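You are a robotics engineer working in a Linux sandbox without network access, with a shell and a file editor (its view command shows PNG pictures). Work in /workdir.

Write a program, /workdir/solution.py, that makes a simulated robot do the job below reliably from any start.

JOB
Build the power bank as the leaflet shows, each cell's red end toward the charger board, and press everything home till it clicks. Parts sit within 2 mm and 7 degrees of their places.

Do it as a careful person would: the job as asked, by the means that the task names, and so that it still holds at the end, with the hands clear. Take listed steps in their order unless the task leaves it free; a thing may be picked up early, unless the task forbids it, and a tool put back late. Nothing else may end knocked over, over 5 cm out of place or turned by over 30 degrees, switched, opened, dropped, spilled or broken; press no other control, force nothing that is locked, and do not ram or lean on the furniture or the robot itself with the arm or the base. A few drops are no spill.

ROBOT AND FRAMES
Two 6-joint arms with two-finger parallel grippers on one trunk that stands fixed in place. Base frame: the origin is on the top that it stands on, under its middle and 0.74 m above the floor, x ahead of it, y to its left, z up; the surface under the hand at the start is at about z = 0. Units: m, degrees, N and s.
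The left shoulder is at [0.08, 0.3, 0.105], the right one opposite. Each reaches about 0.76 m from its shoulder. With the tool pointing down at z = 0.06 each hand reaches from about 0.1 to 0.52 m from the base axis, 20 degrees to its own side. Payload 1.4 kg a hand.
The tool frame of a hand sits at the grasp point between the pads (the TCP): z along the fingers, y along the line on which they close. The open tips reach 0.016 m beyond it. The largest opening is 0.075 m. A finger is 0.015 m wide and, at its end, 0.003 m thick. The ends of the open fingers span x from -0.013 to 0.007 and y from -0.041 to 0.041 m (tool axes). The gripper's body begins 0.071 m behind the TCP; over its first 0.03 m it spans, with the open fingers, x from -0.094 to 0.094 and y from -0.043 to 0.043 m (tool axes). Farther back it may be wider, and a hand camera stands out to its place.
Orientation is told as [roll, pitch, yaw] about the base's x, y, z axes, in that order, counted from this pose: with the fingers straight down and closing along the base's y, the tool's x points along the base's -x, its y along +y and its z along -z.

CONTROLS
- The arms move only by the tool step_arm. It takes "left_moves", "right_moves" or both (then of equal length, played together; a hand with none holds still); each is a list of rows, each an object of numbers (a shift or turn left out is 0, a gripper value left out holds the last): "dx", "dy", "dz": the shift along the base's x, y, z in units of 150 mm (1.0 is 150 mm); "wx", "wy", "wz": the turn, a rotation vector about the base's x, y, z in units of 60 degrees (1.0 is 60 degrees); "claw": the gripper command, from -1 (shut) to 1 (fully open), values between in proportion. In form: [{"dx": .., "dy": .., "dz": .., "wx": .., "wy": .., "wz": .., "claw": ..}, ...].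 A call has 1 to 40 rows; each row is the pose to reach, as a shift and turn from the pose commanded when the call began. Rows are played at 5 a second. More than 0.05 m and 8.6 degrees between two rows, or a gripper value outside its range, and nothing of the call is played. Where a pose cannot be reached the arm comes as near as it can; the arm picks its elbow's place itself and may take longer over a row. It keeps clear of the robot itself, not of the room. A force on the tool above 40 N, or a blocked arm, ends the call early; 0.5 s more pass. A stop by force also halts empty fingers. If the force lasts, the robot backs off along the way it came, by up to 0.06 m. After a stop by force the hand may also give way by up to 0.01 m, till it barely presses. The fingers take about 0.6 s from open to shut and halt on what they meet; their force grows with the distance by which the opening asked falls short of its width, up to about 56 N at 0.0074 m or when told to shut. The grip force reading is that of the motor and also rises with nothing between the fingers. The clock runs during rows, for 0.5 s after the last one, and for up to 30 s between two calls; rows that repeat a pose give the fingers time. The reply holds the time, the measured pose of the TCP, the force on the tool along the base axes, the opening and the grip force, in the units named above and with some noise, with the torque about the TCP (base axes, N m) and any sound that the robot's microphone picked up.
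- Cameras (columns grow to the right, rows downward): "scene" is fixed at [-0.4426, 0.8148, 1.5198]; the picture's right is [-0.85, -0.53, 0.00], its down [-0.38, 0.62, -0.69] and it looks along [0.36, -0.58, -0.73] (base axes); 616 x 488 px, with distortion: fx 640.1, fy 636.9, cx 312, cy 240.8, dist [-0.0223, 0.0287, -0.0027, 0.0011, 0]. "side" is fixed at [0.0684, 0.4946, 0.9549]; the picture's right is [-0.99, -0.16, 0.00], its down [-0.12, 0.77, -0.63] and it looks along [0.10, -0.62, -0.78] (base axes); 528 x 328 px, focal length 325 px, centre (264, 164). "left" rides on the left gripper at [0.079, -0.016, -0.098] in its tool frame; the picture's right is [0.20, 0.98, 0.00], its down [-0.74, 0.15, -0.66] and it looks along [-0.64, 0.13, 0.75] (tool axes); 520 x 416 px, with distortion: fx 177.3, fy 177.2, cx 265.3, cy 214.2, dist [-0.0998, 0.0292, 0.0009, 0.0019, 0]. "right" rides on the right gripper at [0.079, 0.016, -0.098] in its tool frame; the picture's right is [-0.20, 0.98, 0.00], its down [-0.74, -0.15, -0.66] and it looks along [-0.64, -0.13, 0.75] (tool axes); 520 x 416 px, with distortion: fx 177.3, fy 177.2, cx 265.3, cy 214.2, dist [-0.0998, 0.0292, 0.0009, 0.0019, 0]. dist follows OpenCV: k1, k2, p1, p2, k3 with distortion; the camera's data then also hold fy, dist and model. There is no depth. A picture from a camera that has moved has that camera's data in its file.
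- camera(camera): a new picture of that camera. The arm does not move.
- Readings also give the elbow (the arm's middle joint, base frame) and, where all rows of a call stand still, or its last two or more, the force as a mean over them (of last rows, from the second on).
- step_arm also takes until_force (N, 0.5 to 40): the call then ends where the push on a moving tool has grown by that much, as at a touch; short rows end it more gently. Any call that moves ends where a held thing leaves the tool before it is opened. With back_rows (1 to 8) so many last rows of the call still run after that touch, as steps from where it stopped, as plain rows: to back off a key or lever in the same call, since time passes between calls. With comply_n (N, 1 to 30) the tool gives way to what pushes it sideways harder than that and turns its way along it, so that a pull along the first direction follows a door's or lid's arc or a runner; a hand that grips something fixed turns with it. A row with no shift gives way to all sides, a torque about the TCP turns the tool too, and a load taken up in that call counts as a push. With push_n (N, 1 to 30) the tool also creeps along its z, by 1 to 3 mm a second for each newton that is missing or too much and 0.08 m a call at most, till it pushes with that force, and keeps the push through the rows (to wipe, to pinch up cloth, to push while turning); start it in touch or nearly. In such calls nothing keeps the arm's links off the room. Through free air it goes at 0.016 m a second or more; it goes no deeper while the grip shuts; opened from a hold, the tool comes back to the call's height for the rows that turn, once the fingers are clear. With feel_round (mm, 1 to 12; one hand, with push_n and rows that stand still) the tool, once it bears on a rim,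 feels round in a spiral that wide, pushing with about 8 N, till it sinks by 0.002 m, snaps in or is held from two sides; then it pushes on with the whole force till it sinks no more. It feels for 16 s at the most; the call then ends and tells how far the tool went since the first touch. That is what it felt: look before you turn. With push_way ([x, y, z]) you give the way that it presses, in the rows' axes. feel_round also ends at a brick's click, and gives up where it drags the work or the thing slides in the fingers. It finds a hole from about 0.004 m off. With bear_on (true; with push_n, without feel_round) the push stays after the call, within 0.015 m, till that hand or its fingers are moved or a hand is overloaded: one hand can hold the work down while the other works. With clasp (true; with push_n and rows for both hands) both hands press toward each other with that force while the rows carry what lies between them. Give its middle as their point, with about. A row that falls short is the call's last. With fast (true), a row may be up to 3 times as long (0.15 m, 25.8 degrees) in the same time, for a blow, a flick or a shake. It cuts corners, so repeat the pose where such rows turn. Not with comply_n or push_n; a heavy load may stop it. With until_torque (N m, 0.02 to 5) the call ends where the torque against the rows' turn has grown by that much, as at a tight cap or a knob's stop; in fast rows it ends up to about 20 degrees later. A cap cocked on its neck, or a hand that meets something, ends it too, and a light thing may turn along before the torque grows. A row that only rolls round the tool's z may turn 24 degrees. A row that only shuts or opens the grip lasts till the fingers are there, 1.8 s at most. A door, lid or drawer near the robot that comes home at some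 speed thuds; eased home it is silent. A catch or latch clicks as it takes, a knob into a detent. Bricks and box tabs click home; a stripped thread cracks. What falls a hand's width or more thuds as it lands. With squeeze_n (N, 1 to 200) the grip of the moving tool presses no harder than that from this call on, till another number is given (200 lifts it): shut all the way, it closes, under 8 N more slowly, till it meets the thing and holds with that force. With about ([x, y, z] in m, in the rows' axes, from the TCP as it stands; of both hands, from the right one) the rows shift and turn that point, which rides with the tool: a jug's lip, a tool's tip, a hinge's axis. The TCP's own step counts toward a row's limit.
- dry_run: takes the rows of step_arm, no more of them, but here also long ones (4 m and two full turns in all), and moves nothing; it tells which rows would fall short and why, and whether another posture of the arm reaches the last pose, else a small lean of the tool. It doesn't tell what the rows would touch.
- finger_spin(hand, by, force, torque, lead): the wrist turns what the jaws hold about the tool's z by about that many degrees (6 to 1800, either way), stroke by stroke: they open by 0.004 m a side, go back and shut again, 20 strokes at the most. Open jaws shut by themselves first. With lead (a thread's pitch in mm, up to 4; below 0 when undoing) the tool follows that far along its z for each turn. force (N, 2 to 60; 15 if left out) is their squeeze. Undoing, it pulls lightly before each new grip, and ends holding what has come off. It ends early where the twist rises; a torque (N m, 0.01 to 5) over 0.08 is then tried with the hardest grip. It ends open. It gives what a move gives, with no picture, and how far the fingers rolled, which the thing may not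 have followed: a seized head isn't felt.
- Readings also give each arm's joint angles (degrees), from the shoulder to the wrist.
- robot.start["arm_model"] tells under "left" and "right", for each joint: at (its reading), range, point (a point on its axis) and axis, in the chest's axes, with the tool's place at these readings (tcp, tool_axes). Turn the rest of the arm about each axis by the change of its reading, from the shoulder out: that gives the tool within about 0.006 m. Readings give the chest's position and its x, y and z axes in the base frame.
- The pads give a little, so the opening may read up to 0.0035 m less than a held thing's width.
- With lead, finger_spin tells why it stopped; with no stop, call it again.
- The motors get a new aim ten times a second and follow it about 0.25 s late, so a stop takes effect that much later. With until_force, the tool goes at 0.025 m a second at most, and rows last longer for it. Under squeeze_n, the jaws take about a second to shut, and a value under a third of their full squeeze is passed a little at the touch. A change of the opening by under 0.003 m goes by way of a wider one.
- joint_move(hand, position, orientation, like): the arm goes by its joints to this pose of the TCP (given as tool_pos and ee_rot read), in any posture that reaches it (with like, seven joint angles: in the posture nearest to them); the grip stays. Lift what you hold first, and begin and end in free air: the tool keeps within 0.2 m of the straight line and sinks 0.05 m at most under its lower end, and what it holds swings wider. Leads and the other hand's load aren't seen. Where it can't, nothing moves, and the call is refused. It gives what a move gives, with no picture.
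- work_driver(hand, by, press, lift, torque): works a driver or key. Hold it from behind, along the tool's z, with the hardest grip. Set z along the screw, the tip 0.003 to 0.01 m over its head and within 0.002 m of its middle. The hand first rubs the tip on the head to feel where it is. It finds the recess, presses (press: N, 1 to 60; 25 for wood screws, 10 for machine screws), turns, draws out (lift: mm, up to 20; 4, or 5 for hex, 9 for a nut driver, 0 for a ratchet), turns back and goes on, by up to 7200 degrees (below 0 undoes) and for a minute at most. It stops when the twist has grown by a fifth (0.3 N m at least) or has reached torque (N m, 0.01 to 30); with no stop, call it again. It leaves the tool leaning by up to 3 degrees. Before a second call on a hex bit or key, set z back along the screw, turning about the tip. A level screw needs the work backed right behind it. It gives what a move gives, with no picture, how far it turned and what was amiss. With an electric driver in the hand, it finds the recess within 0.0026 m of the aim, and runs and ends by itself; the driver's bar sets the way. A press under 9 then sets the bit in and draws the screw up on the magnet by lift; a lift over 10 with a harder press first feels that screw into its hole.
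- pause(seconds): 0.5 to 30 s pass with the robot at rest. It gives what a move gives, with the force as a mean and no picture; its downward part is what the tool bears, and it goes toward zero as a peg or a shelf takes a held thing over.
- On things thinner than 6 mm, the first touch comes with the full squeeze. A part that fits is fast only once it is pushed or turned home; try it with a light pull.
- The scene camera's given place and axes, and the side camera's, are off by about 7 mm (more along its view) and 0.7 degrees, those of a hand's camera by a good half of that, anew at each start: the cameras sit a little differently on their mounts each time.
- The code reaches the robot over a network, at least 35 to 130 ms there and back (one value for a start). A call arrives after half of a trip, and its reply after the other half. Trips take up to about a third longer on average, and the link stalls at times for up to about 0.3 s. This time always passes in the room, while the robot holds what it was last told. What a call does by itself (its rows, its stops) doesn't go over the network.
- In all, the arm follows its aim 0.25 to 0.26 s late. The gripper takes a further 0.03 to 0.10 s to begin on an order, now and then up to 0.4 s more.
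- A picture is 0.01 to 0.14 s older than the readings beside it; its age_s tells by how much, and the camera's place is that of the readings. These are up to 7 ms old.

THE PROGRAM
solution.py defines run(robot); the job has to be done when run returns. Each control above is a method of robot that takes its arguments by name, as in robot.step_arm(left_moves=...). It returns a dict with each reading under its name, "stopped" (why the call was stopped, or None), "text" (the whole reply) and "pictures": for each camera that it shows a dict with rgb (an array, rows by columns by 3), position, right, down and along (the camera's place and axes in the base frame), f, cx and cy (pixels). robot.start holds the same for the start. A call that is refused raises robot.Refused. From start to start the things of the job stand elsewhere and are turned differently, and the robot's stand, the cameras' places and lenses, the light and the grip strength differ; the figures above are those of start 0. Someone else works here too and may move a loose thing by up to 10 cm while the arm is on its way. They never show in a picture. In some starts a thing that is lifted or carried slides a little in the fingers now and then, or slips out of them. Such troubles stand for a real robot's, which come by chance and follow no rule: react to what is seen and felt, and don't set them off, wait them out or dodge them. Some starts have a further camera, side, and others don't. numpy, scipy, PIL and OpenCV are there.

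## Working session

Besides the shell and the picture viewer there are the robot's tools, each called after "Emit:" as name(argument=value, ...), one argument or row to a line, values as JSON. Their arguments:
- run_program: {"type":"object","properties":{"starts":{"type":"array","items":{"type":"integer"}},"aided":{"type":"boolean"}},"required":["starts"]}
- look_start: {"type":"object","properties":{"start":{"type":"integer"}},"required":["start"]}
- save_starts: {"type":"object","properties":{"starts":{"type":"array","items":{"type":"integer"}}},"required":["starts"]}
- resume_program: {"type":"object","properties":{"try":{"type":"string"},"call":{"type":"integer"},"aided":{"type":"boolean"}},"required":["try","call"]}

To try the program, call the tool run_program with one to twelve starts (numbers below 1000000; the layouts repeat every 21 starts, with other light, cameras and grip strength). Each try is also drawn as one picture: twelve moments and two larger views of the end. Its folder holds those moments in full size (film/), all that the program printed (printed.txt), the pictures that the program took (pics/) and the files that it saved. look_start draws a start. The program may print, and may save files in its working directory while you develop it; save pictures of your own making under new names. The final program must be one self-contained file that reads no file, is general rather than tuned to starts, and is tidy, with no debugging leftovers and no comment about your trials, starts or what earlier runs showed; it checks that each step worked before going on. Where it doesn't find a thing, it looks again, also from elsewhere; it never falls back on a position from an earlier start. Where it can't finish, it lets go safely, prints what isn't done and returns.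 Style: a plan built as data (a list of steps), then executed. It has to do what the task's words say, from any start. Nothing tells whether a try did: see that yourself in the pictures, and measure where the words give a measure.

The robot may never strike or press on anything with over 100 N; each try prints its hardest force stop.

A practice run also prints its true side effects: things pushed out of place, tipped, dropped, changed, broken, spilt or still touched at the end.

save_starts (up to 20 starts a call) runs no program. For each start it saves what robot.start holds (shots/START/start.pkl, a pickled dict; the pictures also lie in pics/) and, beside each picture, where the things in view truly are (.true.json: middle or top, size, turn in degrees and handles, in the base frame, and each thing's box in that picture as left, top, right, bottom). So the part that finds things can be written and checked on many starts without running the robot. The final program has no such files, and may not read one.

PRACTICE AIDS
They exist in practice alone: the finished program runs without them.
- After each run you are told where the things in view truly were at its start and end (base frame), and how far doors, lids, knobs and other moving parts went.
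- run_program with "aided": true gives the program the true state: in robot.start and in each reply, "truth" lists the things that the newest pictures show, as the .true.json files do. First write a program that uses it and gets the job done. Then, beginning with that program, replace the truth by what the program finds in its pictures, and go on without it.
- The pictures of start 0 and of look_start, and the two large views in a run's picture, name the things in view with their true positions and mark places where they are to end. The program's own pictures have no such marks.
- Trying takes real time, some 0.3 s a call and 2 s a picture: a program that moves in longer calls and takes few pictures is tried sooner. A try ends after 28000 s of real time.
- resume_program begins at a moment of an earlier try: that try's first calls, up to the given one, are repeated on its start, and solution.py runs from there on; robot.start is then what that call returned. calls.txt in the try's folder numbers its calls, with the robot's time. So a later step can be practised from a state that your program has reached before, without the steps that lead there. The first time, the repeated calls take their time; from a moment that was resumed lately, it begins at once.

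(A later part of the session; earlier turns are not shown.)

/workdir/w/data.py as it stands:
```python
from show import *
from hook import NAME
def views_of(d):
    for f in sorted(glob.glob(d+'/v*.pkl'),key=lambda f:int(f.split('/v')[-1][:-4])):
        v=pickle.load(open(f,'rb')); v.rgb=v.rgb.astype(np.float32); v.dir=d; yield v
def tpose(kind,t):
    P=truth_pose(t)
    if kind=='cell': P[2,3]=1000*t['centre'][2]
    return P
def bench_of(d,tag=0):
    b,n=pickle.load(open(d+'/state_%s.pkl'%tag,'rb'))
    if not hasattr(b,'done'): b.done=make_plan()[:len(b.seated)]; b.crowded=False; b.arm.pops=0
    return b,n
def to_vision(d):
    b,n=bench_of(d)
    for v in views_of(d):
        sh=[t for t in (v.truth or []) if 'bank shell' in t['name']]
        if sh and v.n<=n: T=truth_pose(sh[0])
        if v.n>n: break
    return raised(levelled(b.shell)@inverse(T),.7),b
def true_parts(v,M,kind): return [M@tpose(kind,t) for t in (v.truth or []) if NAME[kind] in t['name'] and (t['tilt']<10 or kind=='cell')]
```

Emit:
run_program(
  starts=[301,302,303,304,305,306,307,308,309,310,311,312],
  aided=false,
)

```text
start 301: the program ran to its end; ended at 1372 s after 891 calls; force stops 0; side effects: none; picture: runs/055_start301/film.png
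truly, at the start (base frame, m): white bank shell middle [0.248, -0.208, 0.012], turned 88.0 degrees; red contact strip middle [0.385, -0.02, 0.014], turned 8.0 degrees; yellow contact strip middle [0.43, -0.013, 0.014], turned 8.0 degrees; black contact strip middle [0.476, -0.007, 0.014], turned 8.0 degrees; charger board middle [0.296, -0.007, 0.018], turned -82.0 degrees; level display middle [0.087, -0.16, 0.008], turned -175.0 degrees; blue button cap middle [0.417, -0.348, 0.004], turned -4.0 degrees; round green cell middle [0.133, -0.229, 0.009], turned 94.0 degrees; round green cell middle [0.151, -0.39, 0.009], turned -132.0 degrees; round green cell middle [0.133, -0.478, 0.009], turned -15.0 degrees; round green cell middle [0.274, -0.323, 0.009], turned -38.0 degrees; round green cell middle [0.497, -0.189, 0.009], turned 91.0 degrees; round green cell middle [0.505, -0.422, 0.009], turned 122.0 degrees; orange cell strap middle [0.313, -0.562, 0.013], turned -81.0 degrees; orange cell strap middle [0.412, -0.547, 0.013], turned -81.0 degrees; blue bank lid middle [0.397, -0.222, 0.019], turned -91.0 degrees
truly, at the end (base frame, m): white bank shell middle [0.246, -0.21, 0.012], turned 89.0 degrees; red contact strip middle [0.245, -0.266, 0.012], turned -91.0 degrees; yellow contact strip middle [0.247, -0.197, 0.012], turned -91.0 degrees; black contact strip middle [0.247, -0.126, 0.012], turned -91.0 degrees; charger board middle [0.245, -0.284, 0.013], turned 89.0 degrees; level display middle [0.242, -0.284, 0.017], turned 89.0 degrees; blue button cap middle [0.256, -0.279, 0.02], turned -176.0 degrees; round green cell middle [0.246, -0.231, 0.013], turned 89.0 degrees; round green cell middle [0.268, -0.232, 0.013], turned 89.0 degrees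; round green cell middle [0.247, -0.161, 0.013], turned 89.0 degrees; round green cell middle [0.224, -0.231, 0.013], turned 89.0 degrees; round green cell middle [0.269, -0.162, 0.013], turned 89.0 degrees; round green cell middle [0.225, -0.161, 0.013], turned 89.0 degrees; orange cell strap middle [0.247, -0.161, 0.021], turned -91.0 degrees; orange cell strap middle [0.246, -0.231, 0.021], turned -91.0 degrees; blue bank lid middle [0.246, -0.21, 0.024], turned 89.0 degrees
charger board: in place
button cap: in place
display: in place
red strip: in place
yellow strip: in place
black strip: in place
middle cell of the first row: in place
right cell of the first row: in place
left cell of the first row: in place
middle cell of the second row: in place
right cell of the second row: in place
left cell of the second row: in place
first strap: in place
second strap: in place
lid: in place

start 302: the program ran to its end; ended at 1228 s after 818 calls; force stops 0; side effects: none; picture: runs/055_start302/film.png
truly, at the start (base frame, m): white bank shell middle [0.212, -0.358, 0.012], turned -9.0 degrees; red contact strip middle [0.296, -0.083, 0.014], turned -2.0 degrees; yellow contact strip middle [0.342, -0.085, 0.014], turned -2.0 degrees; black contact strip middle [0.387, -0.087, 0.014], turned -2.0 degrees; charger board middle [0.211, -0.054, 0.018], turned -92.0 degrees; level display middle [0.217, -0.216, 0.008], turned -99.0 degrees; blue button cap middle [0.34, -0.271, 0.008], turned 68.0 degrees; round green cell middle [0.276, -0.537, 0.014], turned -51.0 degrees; round green cell middle [0.489, -0.462, 0.009], turned -91.0 degrees; round green cell middle [0.307, -0.454, 0.014], turned 83.0 degrees; round green cell middle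 [0.362, -0.496, 0.014], turned -92.0 degrees; round green cell middle [0.508, -0.546, 0.009], turned 106.0 degrees; round green cell middle [0.163, -0.465, 0.009], turned -9.0 degrees; orange cell strap middle [0.216, -0.626, 0.013], turned -102.0 degrees; orange cell strap middle [0.313, -0.647, 0.013], turned -102.0 degrees; blue bank lid middle [0.43, -0.316, 0.019], turned -90.0 degrees
truly, at the end (base frame, m): white bank shell middle [0.244, -0.301, 0.012], turned 59.0 degrees; red contact strip middle [0.216, -0.349, 0.012], turned -121.0 degrees; yellow contact strip middle [0.251, -0.289, 0.012], turned -121.0 degrees; black contact strip middle [0.287, -0.229, 0.012], turned -121.0 degrees; charger board middle [0.207, -0.364, 0.013], turned 59.0 degrees; level display middle [0.204, -0.363, 0.017], turned -121.0 degrees; blue button cap middle [0.22, -0.365, 0.02], turned 67.0 degrees; round green cell middle [0.215, -0.308, 0.013], turned 59.0 degrees; round green cell middle [0.253, -0.33, 0.013], turned 59.0 degrees; round green cell middle [0.269, -0.259, 0.013], turned 60.0 degrees; round green cell middle [0.234, -0.319, 0.013], turned 59.0 degrees; round green cell middle [0.25, -0.247, 0.013], turned 59.0 degrees; round green cell middle [0.288, -0.27, 0.013], turned 59.0 degrees; orange cell strap middle [0.269, -0.259, 0.021], turned -121.0 degrees; orange cell strap middle [0.234, -0.319, 0.021], turned -121.0 degrees; blue bank lid middle [0.244, -0.301, 0.024], turned 60.0 degrees
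charger board: in place
button cap: in place
display: in place
red strip: in place
yellow strip: in place
black strip: in place
middle cell of the first row: in place
right cell of the first row: in place
left cell of the first row: in place
middle cell of the second row: in place
right cell of the second row: in place
left cell of the second row: in place
first strap: in place
second strap: in place
lid: in place

start 303: the program ran to its end; ended at 380 s after 291 calls; force stops 0; side effects: none; picture: runs/055_start303/film.png
truly, at the start (base frame, m): white bank shell middle [0.242, -0.303, 0.012], turned -4.0 degrees; red contact strip middle [0.348, -0.13, 0.014], turned 0.0 degrees; yellow contact strip middle [0.394, -0.13, 0.014], turned 0.0 degrees; black contact strip middle [0.44, -0.13, 0.014], turned 0.0 degrees; charger board middle [0.262, -0.105, 0.018], turned -90.0 degrees; level display middle [0.125, -0.333, 0.008], turned -65.0 degrees; blue button cap middle [0.35, -0.056, 0.008], turned 86.0 degrees; round green cell middle [0.412, -0.689, 0.009], turned -64.0 degrees; round green cell middle [0.248, -0.232, 0.009], turned -12.0 degrees; round green cell middle [0.117, -0.453, 0.009], turned 20.0 degrees; round green cell middle [0.272, -0.385, 0.009], turned 23.0 degrees; round green cell middle [0.241, -0.418, 0.009], turned -158.0 degrees; round green cell middle [0.322, -0.692, 0.009], turned -158.0 degrees; orange cell strap middle [0.309, -0.612, 0.013], turned -87.0 degrees; orange cell strap middle [0.408, -0.606, 0.013], turned -87.0 degrees; blue bank lid middle [0.413, -0.348, 0.019], turned -89.0 degrees
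truly, at the end (base frame, m): white bank shell middle [0.098, -0.545, 0.012], turned 0.0 degrees; red contact strip middle [0.348, -0.13, 0.014], turned 0.0 degrees; yellow contact strip middle [0.394, -0.13, 0.014], turned 0.0 degrees; black contact strip middle [0.44, -0.13, 0.014], turned 0.0 degrees; charger board middle [0.049, -0.544, 0.021], turned 13.0 degrees; level display middle [0.125, -0.333, 0.008], turned -65.0 degrees; blue button cap middle [0.35, -0.056, 0.008], turned 86.0 degrees; round green cell middle [0.412, -0.689, 0.009], turned -64.0 degrees; round green cell middle [0.248, -0.232, 0.009], turned -12.0 degrees; round green cell middle [0.117, -0.453, 0.009], turned 20.0 degrees; round green cell middle [0.272, -0.385, 0.009], turned 23.0 degrees; round green cell middle [0.241, -0.418, 0.009], turned -158.0 degrees; round green cell middle [0.322, -0.692, 0.009], turned -158.0 degrees; orange cell strap middle [0.309, -0.612, 0.013], turned -87.0 degrees; orange cell strap middle [0.408, -0.606, 0.013], turned -87.0 degrees; blue bank lid middle [0.413, -0.348, 0.019], turned -89.0 degrees
charger board: stopped in row 21 (right hand): the held thing left the tool; the commanded pose is now the measured one
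charger board: no board is to be seen within reach
charger board: no board is to be seen within reach
charger board: no board is to be seen within reach
Stopped: the charger board could not be put in. Not done: charger board, button cap, display, red strip, yellow strip, black strip, middle cell of the first row, right cell of the first row, left cell of the first row, middle cell of the second row, right cell of the second row, left cell of the second row, first strap, second strap, lid.

start 304: the program ran to its end; ended at 1208 s after 823 calls; force stops 0; side effects: none; picture: runs/055_start304/film.png
truly, at the start (base frame, m): white bank shell middle [0.272, -0.325, 0.012], turned -98.0 degrees; red contact strip middle [0.348, -0.13, 0.014], turned 0.0 degrees; yellow contact strip middle [0.394, -0.13, 0.014], turned 0.0 degrees; black contact strip middle [0.44, -0.13, 0.014], turned 0.0 degrees; charger board middle [0.262, -0.105, 0.018], turned -90.0 degrees; level display middle [0.133, -0.277, 0.008], turned -156.0 degrees; blue button cap middle [0.411, -0.05, 0.008], turned -76.0 degrees; round green cell middle [0.177, -0.408, 0.009], turned 60.0 degrees; round green cell middle [0.112, -0.582, 0.009], turned -13.0 degrees; round green cell middle [0.284, -0.207, 0.009], turned 1.0 degrees; round green cell middle [0.474, -0.639, 0.009], turned 179.0 degrees; round green cell middle [0.272, -0.505, 0.015], turned -136.0 degrees; round green cell middle [0.485, -0.329, 0.009], turned -111.0 degrees; orange cell strap middle [0.269, -0.676, 0.013], turned -67.0 degrees; orange cell strap middle [0.361, -0.636, 0.013], turned -67.0 degrees; blue bank lid middle [0.402, -0.313, 0.019], turned -90.0 degrees
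truly, at the end (base frame, m): white bank shell middle [0.271, -0.309, 0.012], turned -98.0 degrees; red contact strip middle [0.278, -0.253, 0.012], turned -98.0 degrees; yellow contact strip middle [0.269, -0.322, 0.012], turned -98.0 degrees; charger board middle [0.281, -0.236, 0.013], turned -98.0 degrees; level display middle [0.284, -0.236, 0.017], turned 82.0 degrees; blue button cap middle [0.269, -0.24, 0.02], turned -105.0 degrees; round green cell middle [0.295, -0.291, 0.013], turned -98.0 degrees; round green cell middle [0.274, -0.288, 0.013], turned -98.0 degrees; round green cell middle [0.286, -0.36, 0.013], turned -98.0 degrees; round green cell middle [0.252, -0.285, 0.013], turned -99.0 degrees; round green cell middle [0.242, -0.354, 0.013], turned -98.0 degrees; orange cell strap middle [0.274, -0.288, 0.021], turned -97.0 degrees; orange cell strap middle [0.264, -0.357, 0.021], turned -98.0 degrees; blue bank lid middle [0.271, -0.309, 0.024], turned -98.0 degrees; teal back cover middle [0.42, 0.24, 0.018], turned -90.0 degrees; blue parts rest middle [0.42, 0.24, 0.01], turned -90.0 degrees
charger board: stopped in row 6 (right hand): the held thing left the tool; the commanded pose is now the measured one
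charger board: in place
button cap: in place
display: in place
red strip: the red strip does not go in
red strip: in place
yellow strip: in place
black strip: in place
middle cell of the first row: in place
right cell of the first row: in place
left cell of the first row: in place
middle cell of the second row: in place
right cell of the second row: in place
left cell of the second row: in place
first strap: in place
second strap: in place
lid: in place

start 305: the program ran to its end; ended at 1163 s after 756 calls; force stops 0; side effects: none; picture: runs/055_start305/film.png
truly, at the start (base frame, m): white bank shell middle [0.239, -0.223, 0.012], turned -63.0 degrees; red contact strip middle [0.319, -0.026, 0.014], turned 1.0 degrees; yellow contact strip middle [0.365, -0.026, 0.014], turned 1.0 degrees; black contact strip middle [0.411, -0.025, 0.014], turned 1.0 degrees; charger board middle [0.232, -0.003, 0.018], turned -89.0 degrees; level display middle [0.493, -0.225, 0.008], turned -41.0 degrees; blue button cap middle [0.148, -0.24, 0.008], turned -93.0 degrees; round green cell middle [0.346, -0.595, 0.009], turned -136.0 degrees; round green cell middle [0.424, -0.377, 0.014], turned 9.0 degrees; round green cell middle [0.139, -0.559, 0.009], turned 40.0 degrees; round green cell middle [0.337, -0.275, 0.009], turned -86.0 degrees; round green cell middle [0.423, -0.433, 0.014], turned 128.0 degrees; round green cell middle [0.444, -0.543, 0.009], turned -77.0 degrees; orange cell strap middle [0.251, -0.522, 0.013], turned -85.0 degrees; orange cell strap middle [0.35, -0.513, 0.013], turned -85.0 degrees; blue bank lid middle [0.405, -0.23, 0.019], turned -90.0 degrees
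truly, at the end (base frame, m): white bank shell middle [0.237, -0.217, 0.012], turned -62.0 degrees; red contact strip middle [0.21, -0.167, 0.012], turned -62.0 degrees; yellow contact strip middle [0.244, -0.229, 0.012], turned -61.0 degrees; black contact strip middle [0.277, -0.29, 0.012], turned -62.0 degrees; charger board middle [0.202, -0.152, 0.013], turned -62.0 degrees; level display middle [0.205, -0.151, 0.017], turned -61.0 degrees; blue button cap middle [0.195, -0.162, 0.02], turned -68.0 degrees; round green cell middle [0.241, -0.27, 0.013], turned -62.0 degrees; round green cell middle [0.227, -0.198, 0.013], turned -62.0 degrees; round green cell middle [0.28, -0.25, 0.013], turned -62.0 degrees; round green cell middle [0.26, -0.26, 0.013], turned -62.0 degrees; round green cell middle [0.247, -0.188, 0.013], turned -62.0 degrees; orange cell strap middle [0.227, -0.198, 0.021], turned -62.0 degrees; orange cell strap middle [0.258, -0.26, 0.021], turned -61.0 degrees; blue bank lid middle [0.237, -0.217, 0.025], turned -62.0 degrees; teal back cover middle [0.42, 0.34, 0.018], turned -90.0 degrees
charger board: in place
button cap: in place
display: in place
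red strip: in place
yellow strip: in place
black strip: in place
middle cell of the first row: in place
right cell of the first row: in place
left cell of the first row: in place
middle cell of the second row: in place
right cell of the second row: in place
left cell of the second row: the cell has moved
left cell of the second row: in place
first strap: in place
second strap: in place
lid: in place

start 306: the program ran to its end; ended at 1210 s after 812 calls; force stops 0; side effects: none; picture: runs/055_start306/film.png
truly, at the start (base frame, m): white bank shell middle [0.286, -0.251, 0.012], turned -81.0 degrees; red contact strip middle [0.36, -0.076, 0.014], turned -3.0 degrees; yellow contact strip middle [0.406, -0.078, 0.014], turned -3.0 degrees; black contact strip middle [0.452, -0.08, 0.014], turned -3.0 degrees; charger board middle [0.276, -0.046, 0.018], turned -93.0 degrees; level display middle [0.38, -0.15, 0.008], turned -166.0 degrees; blue button cap middle [0.337, -0.088, 0.013], turned 157.0 degrees; round green cell middle [0.299, -0.641, 0.009], turned 11.0 degrees; round green cell middle [0.295, -0.455, 0.014], turned 84.0 degrees; round green cell middle [0.476, -0.305, 0.009], turned -95.0 degrees; round green cell middle [0.141, -0.465, 0.009], turned 168.0 degrees; round green cell middle [0.177, -0.337, 0.009], turned -68.0 degrees; round green cell middle [0.441, -0.504, 0.016], turned 83.0 degrees; orange cell strap middle [0.199, -0.576, 0.013], turned -89.0 degrees; orange cell strap middle [0.299, -0.574, 0.013], turned -89.0 degrees; blue bank lid middle [0.401, -0.282, 0.019], turned -86.0 degrees
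truly, at the end (base frame, m): white bank shell middle [0.282, -0.243, 0.012], turned -81.0 degrees; red contact strip middle [0.273, -0.188, 0.012], turned -81.0 degrees; yellow contact strip middle [0.284, -0.257, 0.012], turned -81.0 degrees; black contact strip middle [0.295, -0.326, 0.012], turned -81.0 degrees; charger board middle [0.271, -0.17, 0.013], turned -81.0 degrees; level display middle [0.274, -0.17, 0.017], turned 99.0 degrees; round green cell middle [0.311, -0.288, 0.013], turned -81.0 degrees; round green cell middle [0.289, -0.291, 0.013], turned -81.0 degrees; round green cell middle [0.279, -0.222, 0.013], turned -81.0 degrees; round green cell middle [0.268, -0.295, 0.013], turned -81.0 degrees; round green cell middle [0.257, -0.226, 0.013], turned -81.0 degrees; orange cell strap middle [0.289, -0.291, 0.021], turned -82.0 degrees; orange cell strap middle [0.279, -0.222, 0.021], turned -81.0 degrees; blue bank lid middle [0.282, -0.243, 0.024], turned -81.0 degrees; teal back cover middle [0.42, 0.29, 0.018], turned -90.0 degrees; blue parts rest middle [0.42, 0.29, 0.01], turned -90.0 degrees
charger board: in place
button cap: in place
display: in place
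red strip: in place
yellow strip: in place
black strip: in place
middle cell of the first row: in place
right cell of the first row: in place
left cell of the first row: in place
middle cell of the second row: stopped in row 28 (right hand): the held thing left the tool; the commanded pose is now the measured one
middle cell of the second row: in place
right cell of the second row: in place
left cell of the second row: in place
first strap: in place
second strap: in place
lid: in place

start 307: the program ran to its end; ended at 1271 s after 830 calls; force stops 0; side effects: none; picture: runs/055_start307/film.png
truly, at the start (base frame, m): white bank shell middle [0.283, -0.328, 0.012], turned -91.0 degrees; red contact strip middle [0.295, -0.105, 0.014], turned -3.0 degrees; yellow contact strip middle [0.341, -0.108, 0.014], turned -3.0 degrees; black contact strip middle [0.387, -0.11, 0.014], turned -3.0 degrees; charger board middle [0.21, -0.076, 0.018], turned -93.0 degrees; level display middle [0.467, -0.174, 0.008], turned -168.0 degrees; blue button cap middle [0.269, -0.064, 0.013], turned 83.0 degrees; round green cell middle [0.191, -0.313, 0.009], turned 24.0 degrees; round green cell middle [0.237, -0.47, 0.014], turned 33.0 degrees; round green cell middle [0.208, -0.688, 0.009], turned -17.0 degrees; round green cell middle [0.481, -0.649, 0.009], turned 89.0 degrees; round green cell middle [0.353, -0.692, 0.009], turned 98.0 degrees; round green cell middle [0.29, -0.663, 0.009], turned -175.0 degrees; orange cell strap middle [0.254, -0.604, 0.013], turned -89.0 degrees; orange cell strap middle [0.354, -0.602, 0.013], turned -89.0 degrees; blue bank lid middle [0.393, -0.314, 0.019], turned -80.0 degrees
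truly, at the end (base frame, m): white bank shell middle [0.28, -0.319, 0.012], turned -90.0 degrees; black contact strip middle [0.28, -0.403, 0.012], turned -90.0 degrees; charger board middle [0.281, -0.246, 0.013], turned -90.0 degrees; level display middle [0.284, -0.246, 0.017], turned 89.0 degrees; blue button cap middle [0.269, -0.251, 0.02], turned 68.0 degrees; round green cell middle [0.303, -0.298, 0.013], turned -90.0 degrees; round green cell middle [0.259, -0.298, 0.013], turned -90.0 degrees; round green cell middle [0.28, -0.368, 0.013], turned -90.0 degrees; round green cell middle [0.258, -0.368, 0.013], turned -90.0 degrees; round green cell middle [0.302, -0.368, 0.013], turned -90.0 degrees; round green cell middle [0.281, -0.298, 0.013], turned -91.0 degrees; orange cell strap middle [0.28, -0.368, 0.021], turned -90.0 degrees; orange cell strap middle [0.281, -0.298, 0.021], turned -90.0 degrees; blue bank lid middle [0.28, -0.319, 0.024], turned -90.0 degrees; teal back cover middle [0.42, 0.24, 0.018], turned -90.0 degrees; blue parts rest middle [0.42, 0.24, 0.01], turned -90.0 degrees
charger board: in place
button cap: in place
display: in place
red strip: in place
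yellow strip: in place
black strip: in place
middle cell of the first row: in place
right cell of the first row: in place
left cell of the first row: in place
middle cell of the second row: in place
right cell of the second row: in place
left cell of the second row: in place
first strap: in place
second strap: in place
lid: in place

start 308: the program ran to its end; ended at 1218 s after 821 calls; force stops 0; side effects: none; picture: runs/055_start308/film.png
truly, at the start (base frame, m): white bank shell middle [0.282, -0.311, 0.012], turned -86.0 degrees; red contact strip middle [0.368, -0.119, 0.014], turned 4.0 degrees; yellow contact strip middle [0.414, -0.115, 0.014], turned 4.0 degrees; black contact strip middle [0.46, -0.112, 0.014], turned 4.0 degrees; charger board middle [0.281, -0.1, 0.018], turned -86.0 degrees; level display middle [0.15, -0.347, 0.008], turned 166.0 degrees; blue button cap middle [0.276, -0.464, 0.013], turned -12.0 degrees; round green cell middle [0.491, -0.592, 0.009], turned -89.0 degrees; round green cell middle [0.117, -0.528, 0.009], turned 92.0 degrees; round green cell middle [0.297, -0.603, 0.009], turned -175.0 degrees; round green cell middle [0.189, -0.42, 0.009], turned 39.0 degrees; round green cell middle [0.149, -0.431, 0.009], turned -118.0 degrees; round green cell middle [0.457, -0.471, 0.014], turned 103.0 degrees; orange cell strap middle [0.199, -0.667, 0.013], turned -76.0 degrees; orange cell strap middle [0.296, -0.642, 0.013], turned -76.0 degrees; blue bank lid middle [0.388, -0.321, 0.019], turned -97.0 degrees
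truly, at the end (base frame, m): white bank shell middle [0.278, -0.306, 0.012], turned -85.0 degrees; red contact strip middle [0.274, -0.249, 0.012], turned -85.0 degrees; black contact strip middle [0.285, -0.389, 0.012], turned -86.0 degrees; charger board middle [0.272, -0.232, 0.013], turned -85.0 degrees; level display middle [0.275, -0.232, 0.017], turned -86.0 degrees; blue button cap middle [0.261, -0.239, 0.02], turned 85.0 degrees; round green cell middle [0.304, -0.353, 0.013], turned -86.0 degrees; round green cell middle [0.298, -0.283, 0.013], turned -85.0 degrees; round green cell middle [0.282, -0.354, 0.013], turned -85.0 degrees; round green cell middle [0.276, -0.285, 0.013], turned -85.0 degrees; round green cell middle [0.26, -0.356, 0.013], turned -85.0 degrees; orange cell strap middle [0.282, -0.354, 0.021], turned -85.0 degrees; blue bank lid middle [0.278, -0.306, 0.024], turned -86.0 degrees; teal back cover middle [0.42, 0.24, 0.018], turned -90.0 degrees; blue parts rest middle [0.42, 0.24, 0.01], turned -90.0 degrees; open handset middle [0.29, 0.24, 0.014], turned -90.0 degrees
charger board: in place
button cap: in place
display: in place
red strip: in place
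yellow strip: in place
black strip: in place
middle cell of the first row: in place
right cell of the first row: in place
left cell of the first row: in place
middle cell of the second row: in place
right cell of the second row: in place
left cell of the second row: in place
first strap: in place
second strap: in place
lid: in place

start 309: the program ran to its end; ended at 2100 s after 1391 calls; force stops 0; side effects: none; picture: runs/055_start309/film.png
truly, at the start (base frame, m): white bank shell middle [0.29, -0.206, 0.012], turned -89.0 degrees; red contact strip middle [0.339, -0.027, 0.014], turned 3.0 degrees; yellow contact strip middle [0.385, -0.025, 0.014], turned 3.0 degrees; black contact strip middle [0.431, -0.022, 0.014], turned 3.0 degrees; charger board middle [0.251, -0.007, 0.018], turned -87.0 degrees; level display middle [0.194, -0.151, 0.008], turned -171.0 degrees; blue button cap middle [0.473, -0.053, 0.008], turned 88.0 degrees; round green cell middle [0.17, -0.569, 0.009], turned 134.0 degrees; round green cell middle [0.155, -0.05, 0.009], turned 82.0 degrees; round green cell middle [0.311, -0.322, 0.009], turned -145.0 degrees; round green cell middle [0.192, -0.31, 0.009], turned -151.0 degrees; round green cell middle [0.491, -0.402, 0.009], turned 110.0 degrees; round green cell middle [0.489, -0.52, 0.009], turned -102.0 degrees; orange cell strap middle [0.271, -0.546, 0.013], turned -110.0 degrees; orange cell strap middle [0.366, -0.579, 0.013], turned -110.0 degrees; blue bank lid middle [0.415, -0.217, 0.019], turned -112.0 degrees
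truly, at the end (base frame, m): white bank shell middle [0.282, -0.199, 0.012], turned -87.0 degrees; red contact strip middle [0.28, -0.143, 0.012], turned -87.0 degrees; yellow contact strip middle [0.283, -0.213, 0.012], turned -87.0 degrees; black contact strip middle [0.286, -0.283, 0.012], turned -87.0 degrees; charger board middle [0.279, -0.126, 0.013], turned -87.0 degrees; level display middle [0.282, -0.125, 0.017], turned 93.0 degrees; blue button cap middle [0.267, -0.132, 0.02], turned 8.0 degrees; round green cell middle [0.303, -0.177, 0.013], turned -87.0 degrees; round green cell middle [0.259, -0.179, 0.013], turned -87.0 degrees; round green cell middle [0.284, -0.248, 0.013], turned -87.0 degrees; round green cell middle [0.281, -0.178, 0.013], turned -87.0 degrees; round green cell middle [0.262, -0.249, 0.013], turned -87.0 degrees; orange cell strap middle [0.281, -0.178, 0.021], turned -88.0 degrees; orange cell strap middle [0.285, -0.248, 0.023], turned -96.0 degrees; blue bank lid middle [0.296, -0.195, 0.027], turned -87.0 degrees; teal back cover middle [0.42, 0.34, 0.018], turned -90.0 degrees
charger board: in place
button cap: in place
display: in place
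red strip: in place
yellow strip: in place
black strip: in place
middle cell of the first row: in place
right cell of the first row: in place
left cell of the first row: in place
middle cell of the second row: in place
right cell of the second row: in place
left cell of the second row: in place
first strap: in place
second strap: in place
lid: stopped in row 7 (right hand): the held thing left the tool; the commanded pose is now the measured one
Stopped: the lid could not be put in. Not done: lid.

start 310: the program ran to its end; ended at 1216 s after 812 calls; force stops 0; side effects: none; picture: runs/055_start310/film.png
truly, at the start (base frame, m): white bank shell middle [0.24, -0.282, 0.012], turned 0.0 degrees; red contact strip middle [0.32, -0.114, 0.014], turned -13.0 degrees; yellow contact strip middle [0.365, -0.124, 0.014], turned -13.0 degrees; black contact strip middle [0.41, -0.134, 0.014], turned -13.0 degrees; charger board middle [0.242, -0.07, 0.018], turned -103.0 degrees; blue button cap middle [0.27, -0.373, 0.008], turned -59.0 degrees; round green cell middle [0.236, -0.545, 0.014], turned 73.0 degrees; round green cell middle [0.127, -0.68, 0.009], turned -12.0 degrees; round green cell middle [0.303, -0.379, 0.009], turned -87.0 degrees; round green cell middle [0.482, -0.343, 0.009], turned 82.0 degrees; round green cell middle [0.515, -0.638, 0.009], turned -139.0 degrees; round green cell middle [0.114, -0.518, 0.009], turned 163.0 degrees; orange cell strap middle [0.246, -0.679, 0.013], turned -75.0 degrees; orange cell strap middle [0.342, -0.653, 0.013], turned -75.0 degrees; blue bank lid middle [0.404, -0.316, 0.019], turned -90.0 degrees; teal back cover middle [0.42, 0.24, 0.018], turned -90.0 degrees
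truly, at the end (base frame, m): white bank shell middle [0.243, -0.29, 0.012], turned 61.0 degrees; red contact strip middle [0.215, -0.339, 0.012], turned -119.0 degrees; yellow contact strip middle [0.25, -0.278, 0.012], turned -119.0 degrees; black contact strip middle [0.285, -0.217, 0.012], turned -119.0 degrees; charger board middle [0.207, -0.354, 0.013], turned 61.0 degrees; level display middle [0.204, -0.353, 0.017], turned -119.0 degrees; blue button cap middle [0.219, -0.355, 0.02], turned -25.0 degrees; round green cell middle [0.213, -0.297, 0.013], turned 60.0 degrees; round green cell middle [0.233, -0.308, 0.013], turned 60.0 degrees; orange cell strap middle [0.267, -0.247, 0.021], turned -119.0 degrees; blue bank lid middle [0.243, -0.29, 0.024], turned 60.0 degrees; teal back cover middle [0.42, 0.24, 0.018], turned -90.0 degrees; blue parts rest middle [0.42, 0.24, 0.01], turned -90.0 degrees; open handset middle [0.29, 0.24, 0.014], turned -90.0 degrees; black parts rest middle [0.312, -0.112, 0.007], turned -103.0 degrees; blue parts rest middle [0.34, 0.425, 0.007], turned -90.0 degrees
charger board: in place
button cap: in place
display: in place
red strip: in place
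yellow strip: in place
black strip: in place
middle cell of the first row: in place
right cell of the first row: in place
left cell of the first row: in place
middle cell of the second row: in place
right cell of the second row: in place
left cell of the second row: in place
first strap: in place
second strap: in place
lid: in place

start 311: the program ran to its end; ended at 1330 s after 742 calls; force stops 0; side effects: none; picture: runs/055_start311/film.png
truly, at the start (base frame, m): white bank shell middle [0.266, -0.328, 0.012], turned -82.0 degrees; red contact strip middle [0.337, -0.143, 0.014], turned -4.0 degrees; yellow contact strip middle [0.383, -0.147, 0.014], turned -4.0 degrees; black contact strip middle [0.429, -0.15, 0.014], turned -4.0 degrees; charger board middle [0.253, -0.112, 0.018], turned -94.0 degrees; level display middle [0.301, -0.041, 0.008], turned 9.0 degrees; blue button cap middle [0.428, -0.031, 0.008], turned -155.0 degrees; round green cell middle [0.477, -0.489, 0.012], turned -128.0 degrees; round green cell middle [0.147, -0.424, 0.009], turned -89.0 degrees; round green cell middle [0.39, -0.476, 0.016], turned -33.0 degrees; round green cell middle [0.169, -0.34, 0.009], turned -142.0 degrees; round green cell middle [0.493, -0.59, 0.009], turned 94.0 degrees; round green cell middle [0.133, -0.519, 0.009], turned -65.0 degrees; orange cell strap middle [0.307, -0.644, 0.013], turned -92.0 degrees; orange cell strap middle [0.407, -0.647, 0.013], turned -92.0 degrees; blue bank lid middle [0.392, -0.332, 0.019], turned -98.0 degrees
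truly, at the end (base frame, m): white bank shell middle [0.266, -0.323, 0.012], turned -81.0 degrees; red contact strip middle [0.256, -0.268, 0.012], turned -81.0 degrees; yellow contact strip middle [0.268, -0.337, 0.012], turned -81.0 degrees; black contact strip middle [0.279, -0.407, 0.012], turned -81.0 degrees; charger board middle [0.254, -0.251, 0.013], turned -81.0 degrees; level display middle [0.257, -0.25, 0.017], turned -80.0 degrees; blue button cap middle [0.243, -0.258, 0.02], turned 88.0 degrees; round green cell middle [0.477, -0.489, 0.012], turned -128.0 degrees; round green cell middle [0.147, -0.424, 0.009], turned -89.0 degrees; round green cell middle [0.39, -0.476, 0.016], turned -33.0 degrees; round green cell middle [0.169, -0.34, 0.009], turned -142.0 degrees; round green cell middle [0.493, -0.59, 0.009], turned 94.0 degrees; round green cell middle [0.133, -0.519, 0.009], turned -65.0 degrees; orange cell strap middle [0.307, -0.644, 0.013], turned -92.0 degrees; orange cell strap middle [0.407, -0.647, 0.013], turned -92.0 degrees; blue bank lid middle [0.392, -0.332, 0.019], turned -98.0 degrees
charger board: in place
button cap: in place
display: in place
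red strip: in place
yellow strip: in place
black strip: no black strip is to be seen within reach
black strip: no black strip is to be seen within reach
black strip: the grip on the black strip failed
black strip: the grip on the black strip failed
black strip: the grip on the black strip failed
Stopped: the black strip could not be put in. Not done: black strip, middle cell of the first row, right cell of the first row, left cell of the first row, middle cell of the second row, right cell of the second row, left cell of the second row, first strap, second strap, lid.

start 312: the program ran to its end; ended at 1172 s after 794 calls; force stops 0; side effects: none; picture: runs/055_start312/film.png
truly, at the start (base frame, m): white bank shell middle [0.281, -0.307, 0.012], turned -105.0 degrees; red contact strip middle [0.352, -0.098, 0.014], turned -1.0 degrees; yellow contact strip middle [0.398, -0.099, 0.014], turned -1.0 degrees; black contact strip middle [0.444, -0.1, 0.014], turned -1.0 degrees; charger board middle [0.266, -0.071, 0.018], turned -91.0 degrees; level display middle [0.155, -0.14, 0.008], turned -140.0 degrees; blue button cap middle [0.496, -0.161, 0.008], turned 101.0 degrees; round green cell middle [0.258, -0.48, 0.015], turned 12.0 degrees; round green cell middle [0.151, -0.362, 0.009], turned 167.0 degrees; round green cell middle [0.135, -0.59, 0.009], turned 119.0 degrees; round green cell middle [0.335, -0.617, 0.009], turned 176.0 degrees; round green cell middle [0.448, -0.561, 0.014], turned -81.0 degrees; round green cell middle [0.146, -0.431, 0.009], turned 13.0 degrees; orange cell strap middle [0.264, -0.639, 0.013], turned -112.0 degrees; orange cell strap middle [0.357, -0.676, 0.013], turned -112.0 degrees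; blue bank lid middle [0.408, -0.311, 0.019], turned -100.0 degrees
truly, at the end (base frame, m): white bank shell middle [0.283, -0.304, 0.012], turned -104.0 degrees; red contact strip middle [0.296, -0.25, 0.012], turned -104.0 degrees; yellow contact strip middle [0.279, -0.318, 0.012], turned -104.0 degrees; black contact strip middle [0.262, -0.386, 0.012], turned -104.0 degrees; charger board middle [0.301, -0.233, 0.013], turned -105.0 degrees; level display middle [0.304, -0.234, 0.017], turned 76.0 degrees; blue button cap middle [0.288, -0.235, 0.02], turned 119.0 degrees; round green cell middle [0.271, -0.352, 0.013], turned -104.0 degrees; round green cell middle [0.267, -0.278, 0.013], turned -104.0 degrees; round green cell middle [0.309, -0.289, 0.013], turned -104.0 degrees; round green cell middle [0.249, -0.346, 0.013], turned -104.0 degrees; round green cell middle [0.292, -0.357, 0.013], turned -104.0 degrees; round green cell middle [0.288, -0.284, 0.013], turned -104.0 degrees; orange cell strap middle [0.288, -0.284, 0.021], turned -104.0 degrees; orange cell strap middle [0.271, -0.352, 0.021], turned -104.0 degrees; blue bank lid middle [0.283, -0.304, 0.024], turned -104.0 degrees
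charger board: in place
button cap: in place
display: in place
red strip: in place
yellow strip: in place
black strip: in place
middle cell of the first row: in place
right cell of the first row: in place
left cell of the first row: in place
middle cell of the second row: in place
right cell of the second row: in place
left cell of the second row: in place
first strap: in place
second strap: in place
lid: in place
```

```bash
cd /workdir; cd w; cat pure.py pc.py; head -c 600 ../runs/055_start311/calls.txt; echo; grep -n "heard\|snap\|pop" ../runs/055_start309/calls.txt | cut -c1-120 | tail -8; ls ../runs/055_start311 ../runs/055_start311/.link | head -12
```

```text
"""Offline Builder from a pure run's pictures (needs shots/START/start.pkl)."""
from data import *
import json, types
def pure(run):
    r,s=run.split('_'); d='/workdir/runs/%03d_start%s/pics/'%(int(r),s)
    robot=types.SimpleNamespace(start=pickle.load(open('/workdir/shots/%s/start.pkl'%s,'rb')))
    b=Builder(robot,make_plan()); N=sorted(int(f.split('/')[-1].split('_')[0]) for f in glob.glob(d+'*_right.json'))[1:]
    def view(n,opening=75):
        j=json.load(open(d+'%03d_right.json'%n)); rgb=cv2.imread(d+'%03d_right.png'%n)[...,::-1]
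        j['position']=np.array(j['position']); pose=camera_pose(j)@inverse(b.given); u,_,vt=np.linalg.svd(pose[:3,:3]); pose[:3,:3]=u@vt
        q=b.arm.told.solve(pose); v=View(rgb*b.gains,b.lens,q,b.arm.chain.pose(q),b.mount,opening); v.n=n; return v
    V=[view(n,(75,15)[k%2]) for k,n in enumerate(N[:15])]; b.balance(V[:4]); b.fit_mount(V[:4]); b.calibrate(V[:4]); print('agree',b.calibrate(V)); b.room.measure(V+[view(n,15) for n in N[15:24]])
    b.view,b.N=view,N
    return b
"""pc.py RUN_START x,y,z half from to [max] : crops of the program's own pictures round a point"""
from show import *
import json
r,s=sys.argv[1].split('_'); d='/workdir/runs/%03d_start%s/pics/'%(int(r),s); p=np.array(list(map(float,sys.argv[2].split(',')))); half=int(sys.argv[3]); a,b=map(int,sys.argv[4:6])
ims=[];lab=[]
for f in sorted(glob.glob(d+'*_right.png'),key=lambda f:int(f.split('/')[-1].split('_')[0])):
    n=int(f.split('/')[-1].split('_')[0])
    if not a<=n<=b: continue
    j=json.load(open(f[:-3]+'json')); j['rgb']=cv2.imread(f)[...,::-1].astype(np.float32)
    v=View(j['rgb'],Lens(j),None,np.eye(4),camera_pose(j),75)
    q=carry(inverse(v.camera),p)
    if q[2]>30 and v.lens.holds(v.pixels(p)) and length(q)<(float(sys.argv[7]) if len(sys.argv)>7 else 330):
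        ims.append(crop(v,around_point(v,p,half),300)); lab.append('%d d%.0f'%(n,length(q)))
m=int(sys.argv[6]) if len(sys.argv)>6 else 12
print(lab); sheet(ims[:m],4,'/workdir/w/a.png',labels=lab[:m])
1 0.1 s dry_run
2 3.9 s step_arm
3 3.9 s camera
4 4.0 s dry_run
5 5.6 s step_arm
6 5.7 s camera
7 5.8 s dry_run
8 7.4 s step_arm
9 7.4 s camera
10 7.5 s dry_run
11 9.1 s step_arm
12 9.2 s camera
13 10.1 s dry_run
14 11.7 s step_arm
15 11.8 s camera
16 11.8 s dry_run
17 14.1 s step_arm
18 14.2 s camera
19 14.3 s dry_run
20 16.9 s step_arm
21 16.9 s camera
22 17.1 s dry_run
23 19.3 s step_arm
24 19.4 s camera
25 19.5 s dry_run
26 22.1 s step_arm
27 22.2 s camera
28 22.3 s dry_run
29 24.7 s step_arm
30 24.8 s camera
31 24.8 s dry_run
32 27.4 s step_arm
33 27.5 s camera
34 27.6 s dry_run
35 29.8 s
../runs/055_start311:
calls.txt
film
film.png
pics
printed.txt
solution.pyls: cannot access '../runs/055_start311/.link': No such file or directory
```

```bash
cd /workdir; sed -n 1,125p src/h_bench.py | sed -n 14,125p; sed -n 225,378p src/h_bench.py
```

```text
ROUGH = spread(20, 20, 10, 4, 4, 8)
ARM_SLACK = spread(0.6, 0.6, 0.6, 0.3, 0.3, 0.3)
RESTING = spread(4, 4, 1, 0.6, 0.6, 4)
SEATED = spread(1, 1, 1.5, 2, 2, 2)
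GRIPPED = spread(0.7, 0.6, 0.8, 0.7, 0.7, 0.9)
STEADY = spread(0.2, 0.6, 0.25, 0.7, 0.4, 0.9)
SLID = spread(0.8, 0.6, 4, 0.7, 1, 0.9)
SWUNG = spread(0, 0, 0, 0, 8, 0)
TABLE = np.stack(np.meshgrid(np.arange(-60, 540, 5.0), np.arange(-740, 100, 5.0), [0], indexing='ij'), -1)[:, :, 0]


def camera_pose(picture):
    return from_axes(1000 * np.array(picture['position']), picture['right'], picture['down'], picture['along'])


@dataclass(eq=False)
class Part:
    kind: str
    pose: np.ndarray
    worth: float = 0.0
    strayed: bool = False
    spurned: bool = False
    tried: list = field(default_factory=list)

    @property
    def body(self):
        return SHAPES[self.kind], self.pose

    @property
    def middle(self):
        return carry(self.pose, SHAPES[self.kind].middle)

    def overlaps(self, other):
        if other.kind == self.kind and length((other.middle - self.middle)[:2]) < 16:
            return True
        return any(SHAPES[a.kind].distance(carry(inverse(a.pose), b.middle)) < 3 for a, b in ((self, other), (other, self)))


@dataclass
class Posture:
    """A way in which a part may lie, flat or askew, with the sights that have borne it out."""
    kind: str
    pose: np.ndarray
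    askew: bool
    sights: list = field(default_factory=list)

    @property
    def weight(self):
        return (1 - 0.1 * self.askew) * sum(merit(fit) for _, fit in self.sights)

    @property
    def fit(self):
        return functools.reduce(blended, [view.loosened(fit, ARM_SLACK) for view, fit in self.sights])

    def follow(self, views, others):
        leans = [(8, 0, 0), (-8, 0, 0), (0, 8, 0), (0, -8, 0)] * self.askew
        for view in views:
            poses = [turned(self.pose, turn) for turn in [(0, 0, yaw) for yaw in (-6, -3, 0, 3, 6)] + leans]
            span = 8 if self.sights and not self.askew else 12
            if fit := best_fit(view, self.kind, poses, span, ASKEW if self.askew else None, others):
                self.sights.append((view, fit))
                self.pose = self.fit.pose
        return self


def postures(kind, pose, strayed):
    """The ways in which a part that is roughly known may lie."""
    ways = [Posture(kind, pose, True)] * strayed
    return ways + [Posture(kind, laid_flat(pose), False)] * int(not strayed or length(offset(laid_flat(pose), pose)) < 15)


class Bench:
    """Moves the hand about, and keeps what its camera has shown of the things on the table."""

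    def __init__(self, robot, todo):
        self.robot, self.arm, self.todo = robot, Arm(robot), todo
        self.room = Room(self.arm)
        picture = robot.start['pictures']['right']
        self.lens, self.gains = Lens(picture), np.ones(3, np.float32)
        self.mount = self.given = inverse(self.arm.reading @ TIP) @ camera_pose(picture)
        self.shell, self.misplaced = None, False
        self.loose = []
        self.done = []
        self.held = self.grip = None
        self.searches = 0
        self.votes = np.zeros((2, *TABLE.shape[:2]))

    @property
    def bare(self):
        """Which spots of the table are bare, by the views' votes against and for."""
        return self.votes[1] > 0.5 * self.votes[0]

    def assembly(self):
        """The shell and what is seated in it."""
        return [(SHAPES['shell'], self.shell)] + [(SHAPES[step.kind], self.seat(step)) for step in self.done]

    def seat(self, step):
        return self.shell @ frame(step.place)

    def others(self, but=None):
        bodies = [part.body for part in self.loose if part is not but and part.worth > 0.2]
        return bodies if but and but.kind == 'shell' else bodies + self.assembly()

    def load(self, opening=None):
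        """The corners of the fingers and of the held part, whose pose is kept in the hand's frame."""
        opening = max(self.arm.opening, opening or 0)
        return load_of(opening, self.held.kind, inverse(self.held.pose)) if self.held else load_of(opening)

    def in_hand(self, view):
        return [(SHAPES[self.held.kind], view.hand @ self.held.pose)] if self.held else []

            return 0
        self.shell, misfits = self.arm.chain.calibrate(sights)
        for view in views:
            view.hand = self.arm.chain.pose(view.joints)
        return (misfits < 4).sum() if np.mean(misfits < 4) > 0.7 else 1

    def in_shell(self, spot):
        return (np.abs(carry(inverse(self.shell), spot)[:2]) < (89, 34)).all()

    def on_table(self, view, spot):
        """Whether a part of the kit can lie where the view shows this spot: not on a leaflet, nor among the other kit."""
        return (spot[0] > 0 and length(spot - self.arm.chain.foot) < 620 and carry(inverse(self.room.wall), spot)[0] > -750 and
                self.room.gaps(np.linspace(view.camera[:3, 3], spot, 40)).min() > 0)

    def notice(self, view, within=600, strayed=None):
        """Takes note of the bare table and the loose parts near the hand; the strayed kind may also be in the shell."""
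        def wanted(spot):
            near = length((spot - view.hand[:3, 3])[:2]) < within
            return near and self.on_table(view, spot) and (anyhow or not self.in_shell(spot))

        shown = view.shows_table(TABLE.reshape(-1, 3)).reshape(TABLE.shape[:2])
        self.votes += np.array([shown == 0, shown == 1]) * length(TABLE - view.camera[:3, 3]) ** -4
        for kind, anyhow in [*dict.fromkeys((step.kind, False) for step in self.todo)] + [(strayed, True)] * bool(strayed):
            for fit in sightings(view, kind, wanted, strayed=anyhow, others=self.others() * anyhow):
                part = Part(kind, fit.pose, merit(fit) ** 4 * 200 / length(fit.pose[:3, 3] - view.camera[:3, 3]), kind == strayed)
                if not self.is_seated(part):
                    self.note(part)

    def is_seated(self, part):
        return any(length(Part(step.kind, self.seat(step)).middle - part.middle) < 12 for step in self.done if step.kind == part.kind)

    def note(self, part):
        """Adds the part to the loose ones, unless one that was seen better lies in its place, or it has been spurned."""
        rivals = [old for old in self.loose if old.overlaps(part)]
        if all(part.worth > 0.7 * old.worth and not old.spurned if old.kind == part.kind else part.worth > old.worth for old in rivals):
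            self.loose = [old for old in self.loose if old not in rivals] + [part]

    def find(self, kind):
        """A loose part of that kind: one that has strayed, else the likeliest. Looks round if none is known."""
        views = self.search((15,))
        while not (known := [part for part in self.loose if part.kind == kind and not part.spurned]):
            view = next(views, None)
            if view is None:
                self.loose = [part for part in self.loose if part.kind != kind]
                raise Fruitless(f'no {kind} is to be seen within reach')
            self.notice(view, strayed=kind)
        return max(known, key=lambda part: (part.strayed, part.worth))

    def vantages(self, part, eyes):
        """Poses of the hand from which the camera shows the part whole, and otherwise than from these eyes."""
        load, now, options = load_of(75), self.arm.pose, []
        bearing = heading(part.middle - self.arm.chain.foot)
        for yaw, pitch, x, y in itertools.product(range(-90, 91, 30), (0, -20, 20), (-30, 15, 55, 95), (-105, -50, 16, 80, 135)):
            pose = frame(part.middle, (0, 0, bearing + yaw)) @ frame(turn=(0, pitch, 0)) @ DOWN @ frame((-x, -y, -30))
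            pose = drawn_back(pose, load, CRUISE + 8)
            ray = part.middle - carry(pose, self.mount[:3, 3])
            apart = min((angle_between(part.middle - eye, ray) for eye in eyes), default=90)
            edgewise = max(0, 0.57 - abs(unit(ray) @ part.pose[:3, 0])) * ('strip' in part.kind)
            options.append((max(0, 40 - apart) / 4 + length(ray) / 25 + 25 * edgewise + abs(pitch) / 20 +
                            abs(wrapped(heading(pose[:3, 0]) - heading(now[:3, 0]))) / 60, pose))

        def rated(cost, pose):
            view, corners = View(None, self.lens, None, pose, self.mount, 75), carry(part.pose, SHAPES[part.kind].corners)
            if view.in_sight(corners).mean() < 0.6:
                return np.inf, pose
            return cost + 12 * (1 - view.in_sight(corners, self.assembly()).mean()) + self.room.strain(pose, load), pose

        options = itertools.starmap(rated, sorted(options, key=first))
        return [pose for _, pose in sorted(itertools.islice(filter(lambda o: o[0] < np.inf, options), 16), key=first)]

    def watch(self, part):
        """Looks at a loose part from two sides, or four if it has strayed; returns the views, and its likely postures."""
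        def near(spot):
            return length((spot - part.middle)[:2]) < (50 if part.strayed else 15)

        views, ways, shown = [], postures(part.kind, part.pose, part.strayed), 0
        while shown < 2 + 2 * part.strayed and len(views) < (5 if shown else 3):
            eyes = [view.camera[:3, 3] for view in views]
            if not (view := next(self.looks_from(self.vantages(part, eyes), (75,)), None)):
                break
            views.append(view)
            if self.in_shell(part.middle):
                self.sight_shell(view)
            for way in ways:
                way.follow([view], self.assembly())
            if len(lies(part.kind, part.strayed)) > 1:
                ways += [way.follow(views[::-1], self.assembly())
                         for fit in sightings(view, part.kind, near, strayed=part.strayed, others=self.others(part))
                         for way in postures(part.kind, fit.pose, part.strayed)]
            likeliest = max(ways, key=lambda way: way.weight)
            if shown := len(likeliest.sights):
                part.pose, part.worth = likeliest.pose, 9
        return views, sorted((way for way in ways if way.sights), key=lambda way: -way.weight)[:6]

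    def locate(self, part):
        """Finds just how a loose part lies; returns its fit, or spurns the part if it is not there."""
        views, ways = self.watch(part)
        score, fit = max((self.fused(way, views, part.strayed) for way in ways), key=first, default=(0, None))
        if fit and not part.strayed and score < 0.3:
            part.strayed = True
            return self.locate(part)
        if score < (LEAST_SCORE.get(part.kind, 0.6) if part.strayed else 0.3) or self.is_seated(Part(part.kind, fit.pose)):
            part.spurned, part.worth = True, 0
            for view in views:
                self.notice(view, strayed=part.kind if part.strayed else None)
            return None
        part.pose = fit.pose
        self.notice(views[-1], 150)
        return fit

    def fused(self, way, views, strayed):
        """How well all the views bear a posture out, and the fit that its sights give together."""
        if way.askew and (again := Posture(way.kind, way.pose, True).follow(views, self.assembly())).sights:
            way = again
        fit = way.fit
        if strayed or abs(fit.pose[2, 2]) < 0.5:
            fit = replace(fit, pose=right_way_round(way.kind, fit.pose, views, self.assembly()))
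        if not way.askew and not self.in_shell(fit.pose[:3, 3]):
            fit = on_its_level(way.kind, fit, np.mean([table_round(view, way.kind, seen.pose) for view, seen in way.sights]))
        checks = [view.fit(LOOKS[way.kind], fit.pose, ARM_SLACK, self.assembly(), reach=2) for view in views]
        return (1 - 0.15 * way.askew) * sum(check.support ** 3 * check.seen ** 0.3 for check in checks), fit

    def sight_shell(self, view):
        """Updates the shell's pose from the view; tells whether it shows the shell."""
        others = self.assembly()[1:] + self.in_hand(view)
        level = levelled(self.shell, self.shell[2, 3])
        fit = view.fit(SHAPES['shell'], level, RESTING, others, self.shell)
        for turns, span in (((-3, 0, 3), 8), (range(-12, 13, 3), 25)):
            if fit.support < 0.88:
                found = best_fit(view, 'shell', [level @ frame(turn=(0, 0, turn)) for turn in turns], span, RESTING, others)
                fit = max(filter(None, (fit, found)), key=merit)
        shown = fit.seen > 0.17 and fit.support > (0.68 if length(offset(fit.pose, self.shell)) < 3 else 0.8)
        if shown:
            self.shell = fit.pose
        return shown

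    def find_shell(self):
        """Looks for the shell round where it was, and then all over the table; if it lies askew, it has to be moved."""
        hint, = HINTS['shell']
        for view in itertools.chain(self.looks_from(self.tour()[::5]), self.search()):
            old = self.shell
            guesses = [frame((*middle[:2], 0), (0, 0, angle + 180 * (abs(wrapped(angle - heading(old[:3, 0]))) > 90)))
                       for middle, long, short, angle in view.patches(hint.colour, hint.anchor[2])
                       if hint.long[0] < long < hint.long[1] and hint.short[0] < short < hint.short[1]]
            for self.shell in [old] + guesses:
                if self.sight_shell(view):
                    return
            self.shell = old
            for fit in sightings(view, 'shell', functools.partial(self.on_table, view), strayed=True, others=self.in_hand(view)):
                if fit.support > 0.8 and fit.seen > 0.6 and angle_between(fit.pose[:3, 2], UP) > 3:
                    self.shell, self.misplaced = fit.pose, True
                    return
        raise Fruitless('the shell is nowhere to be seen')
```

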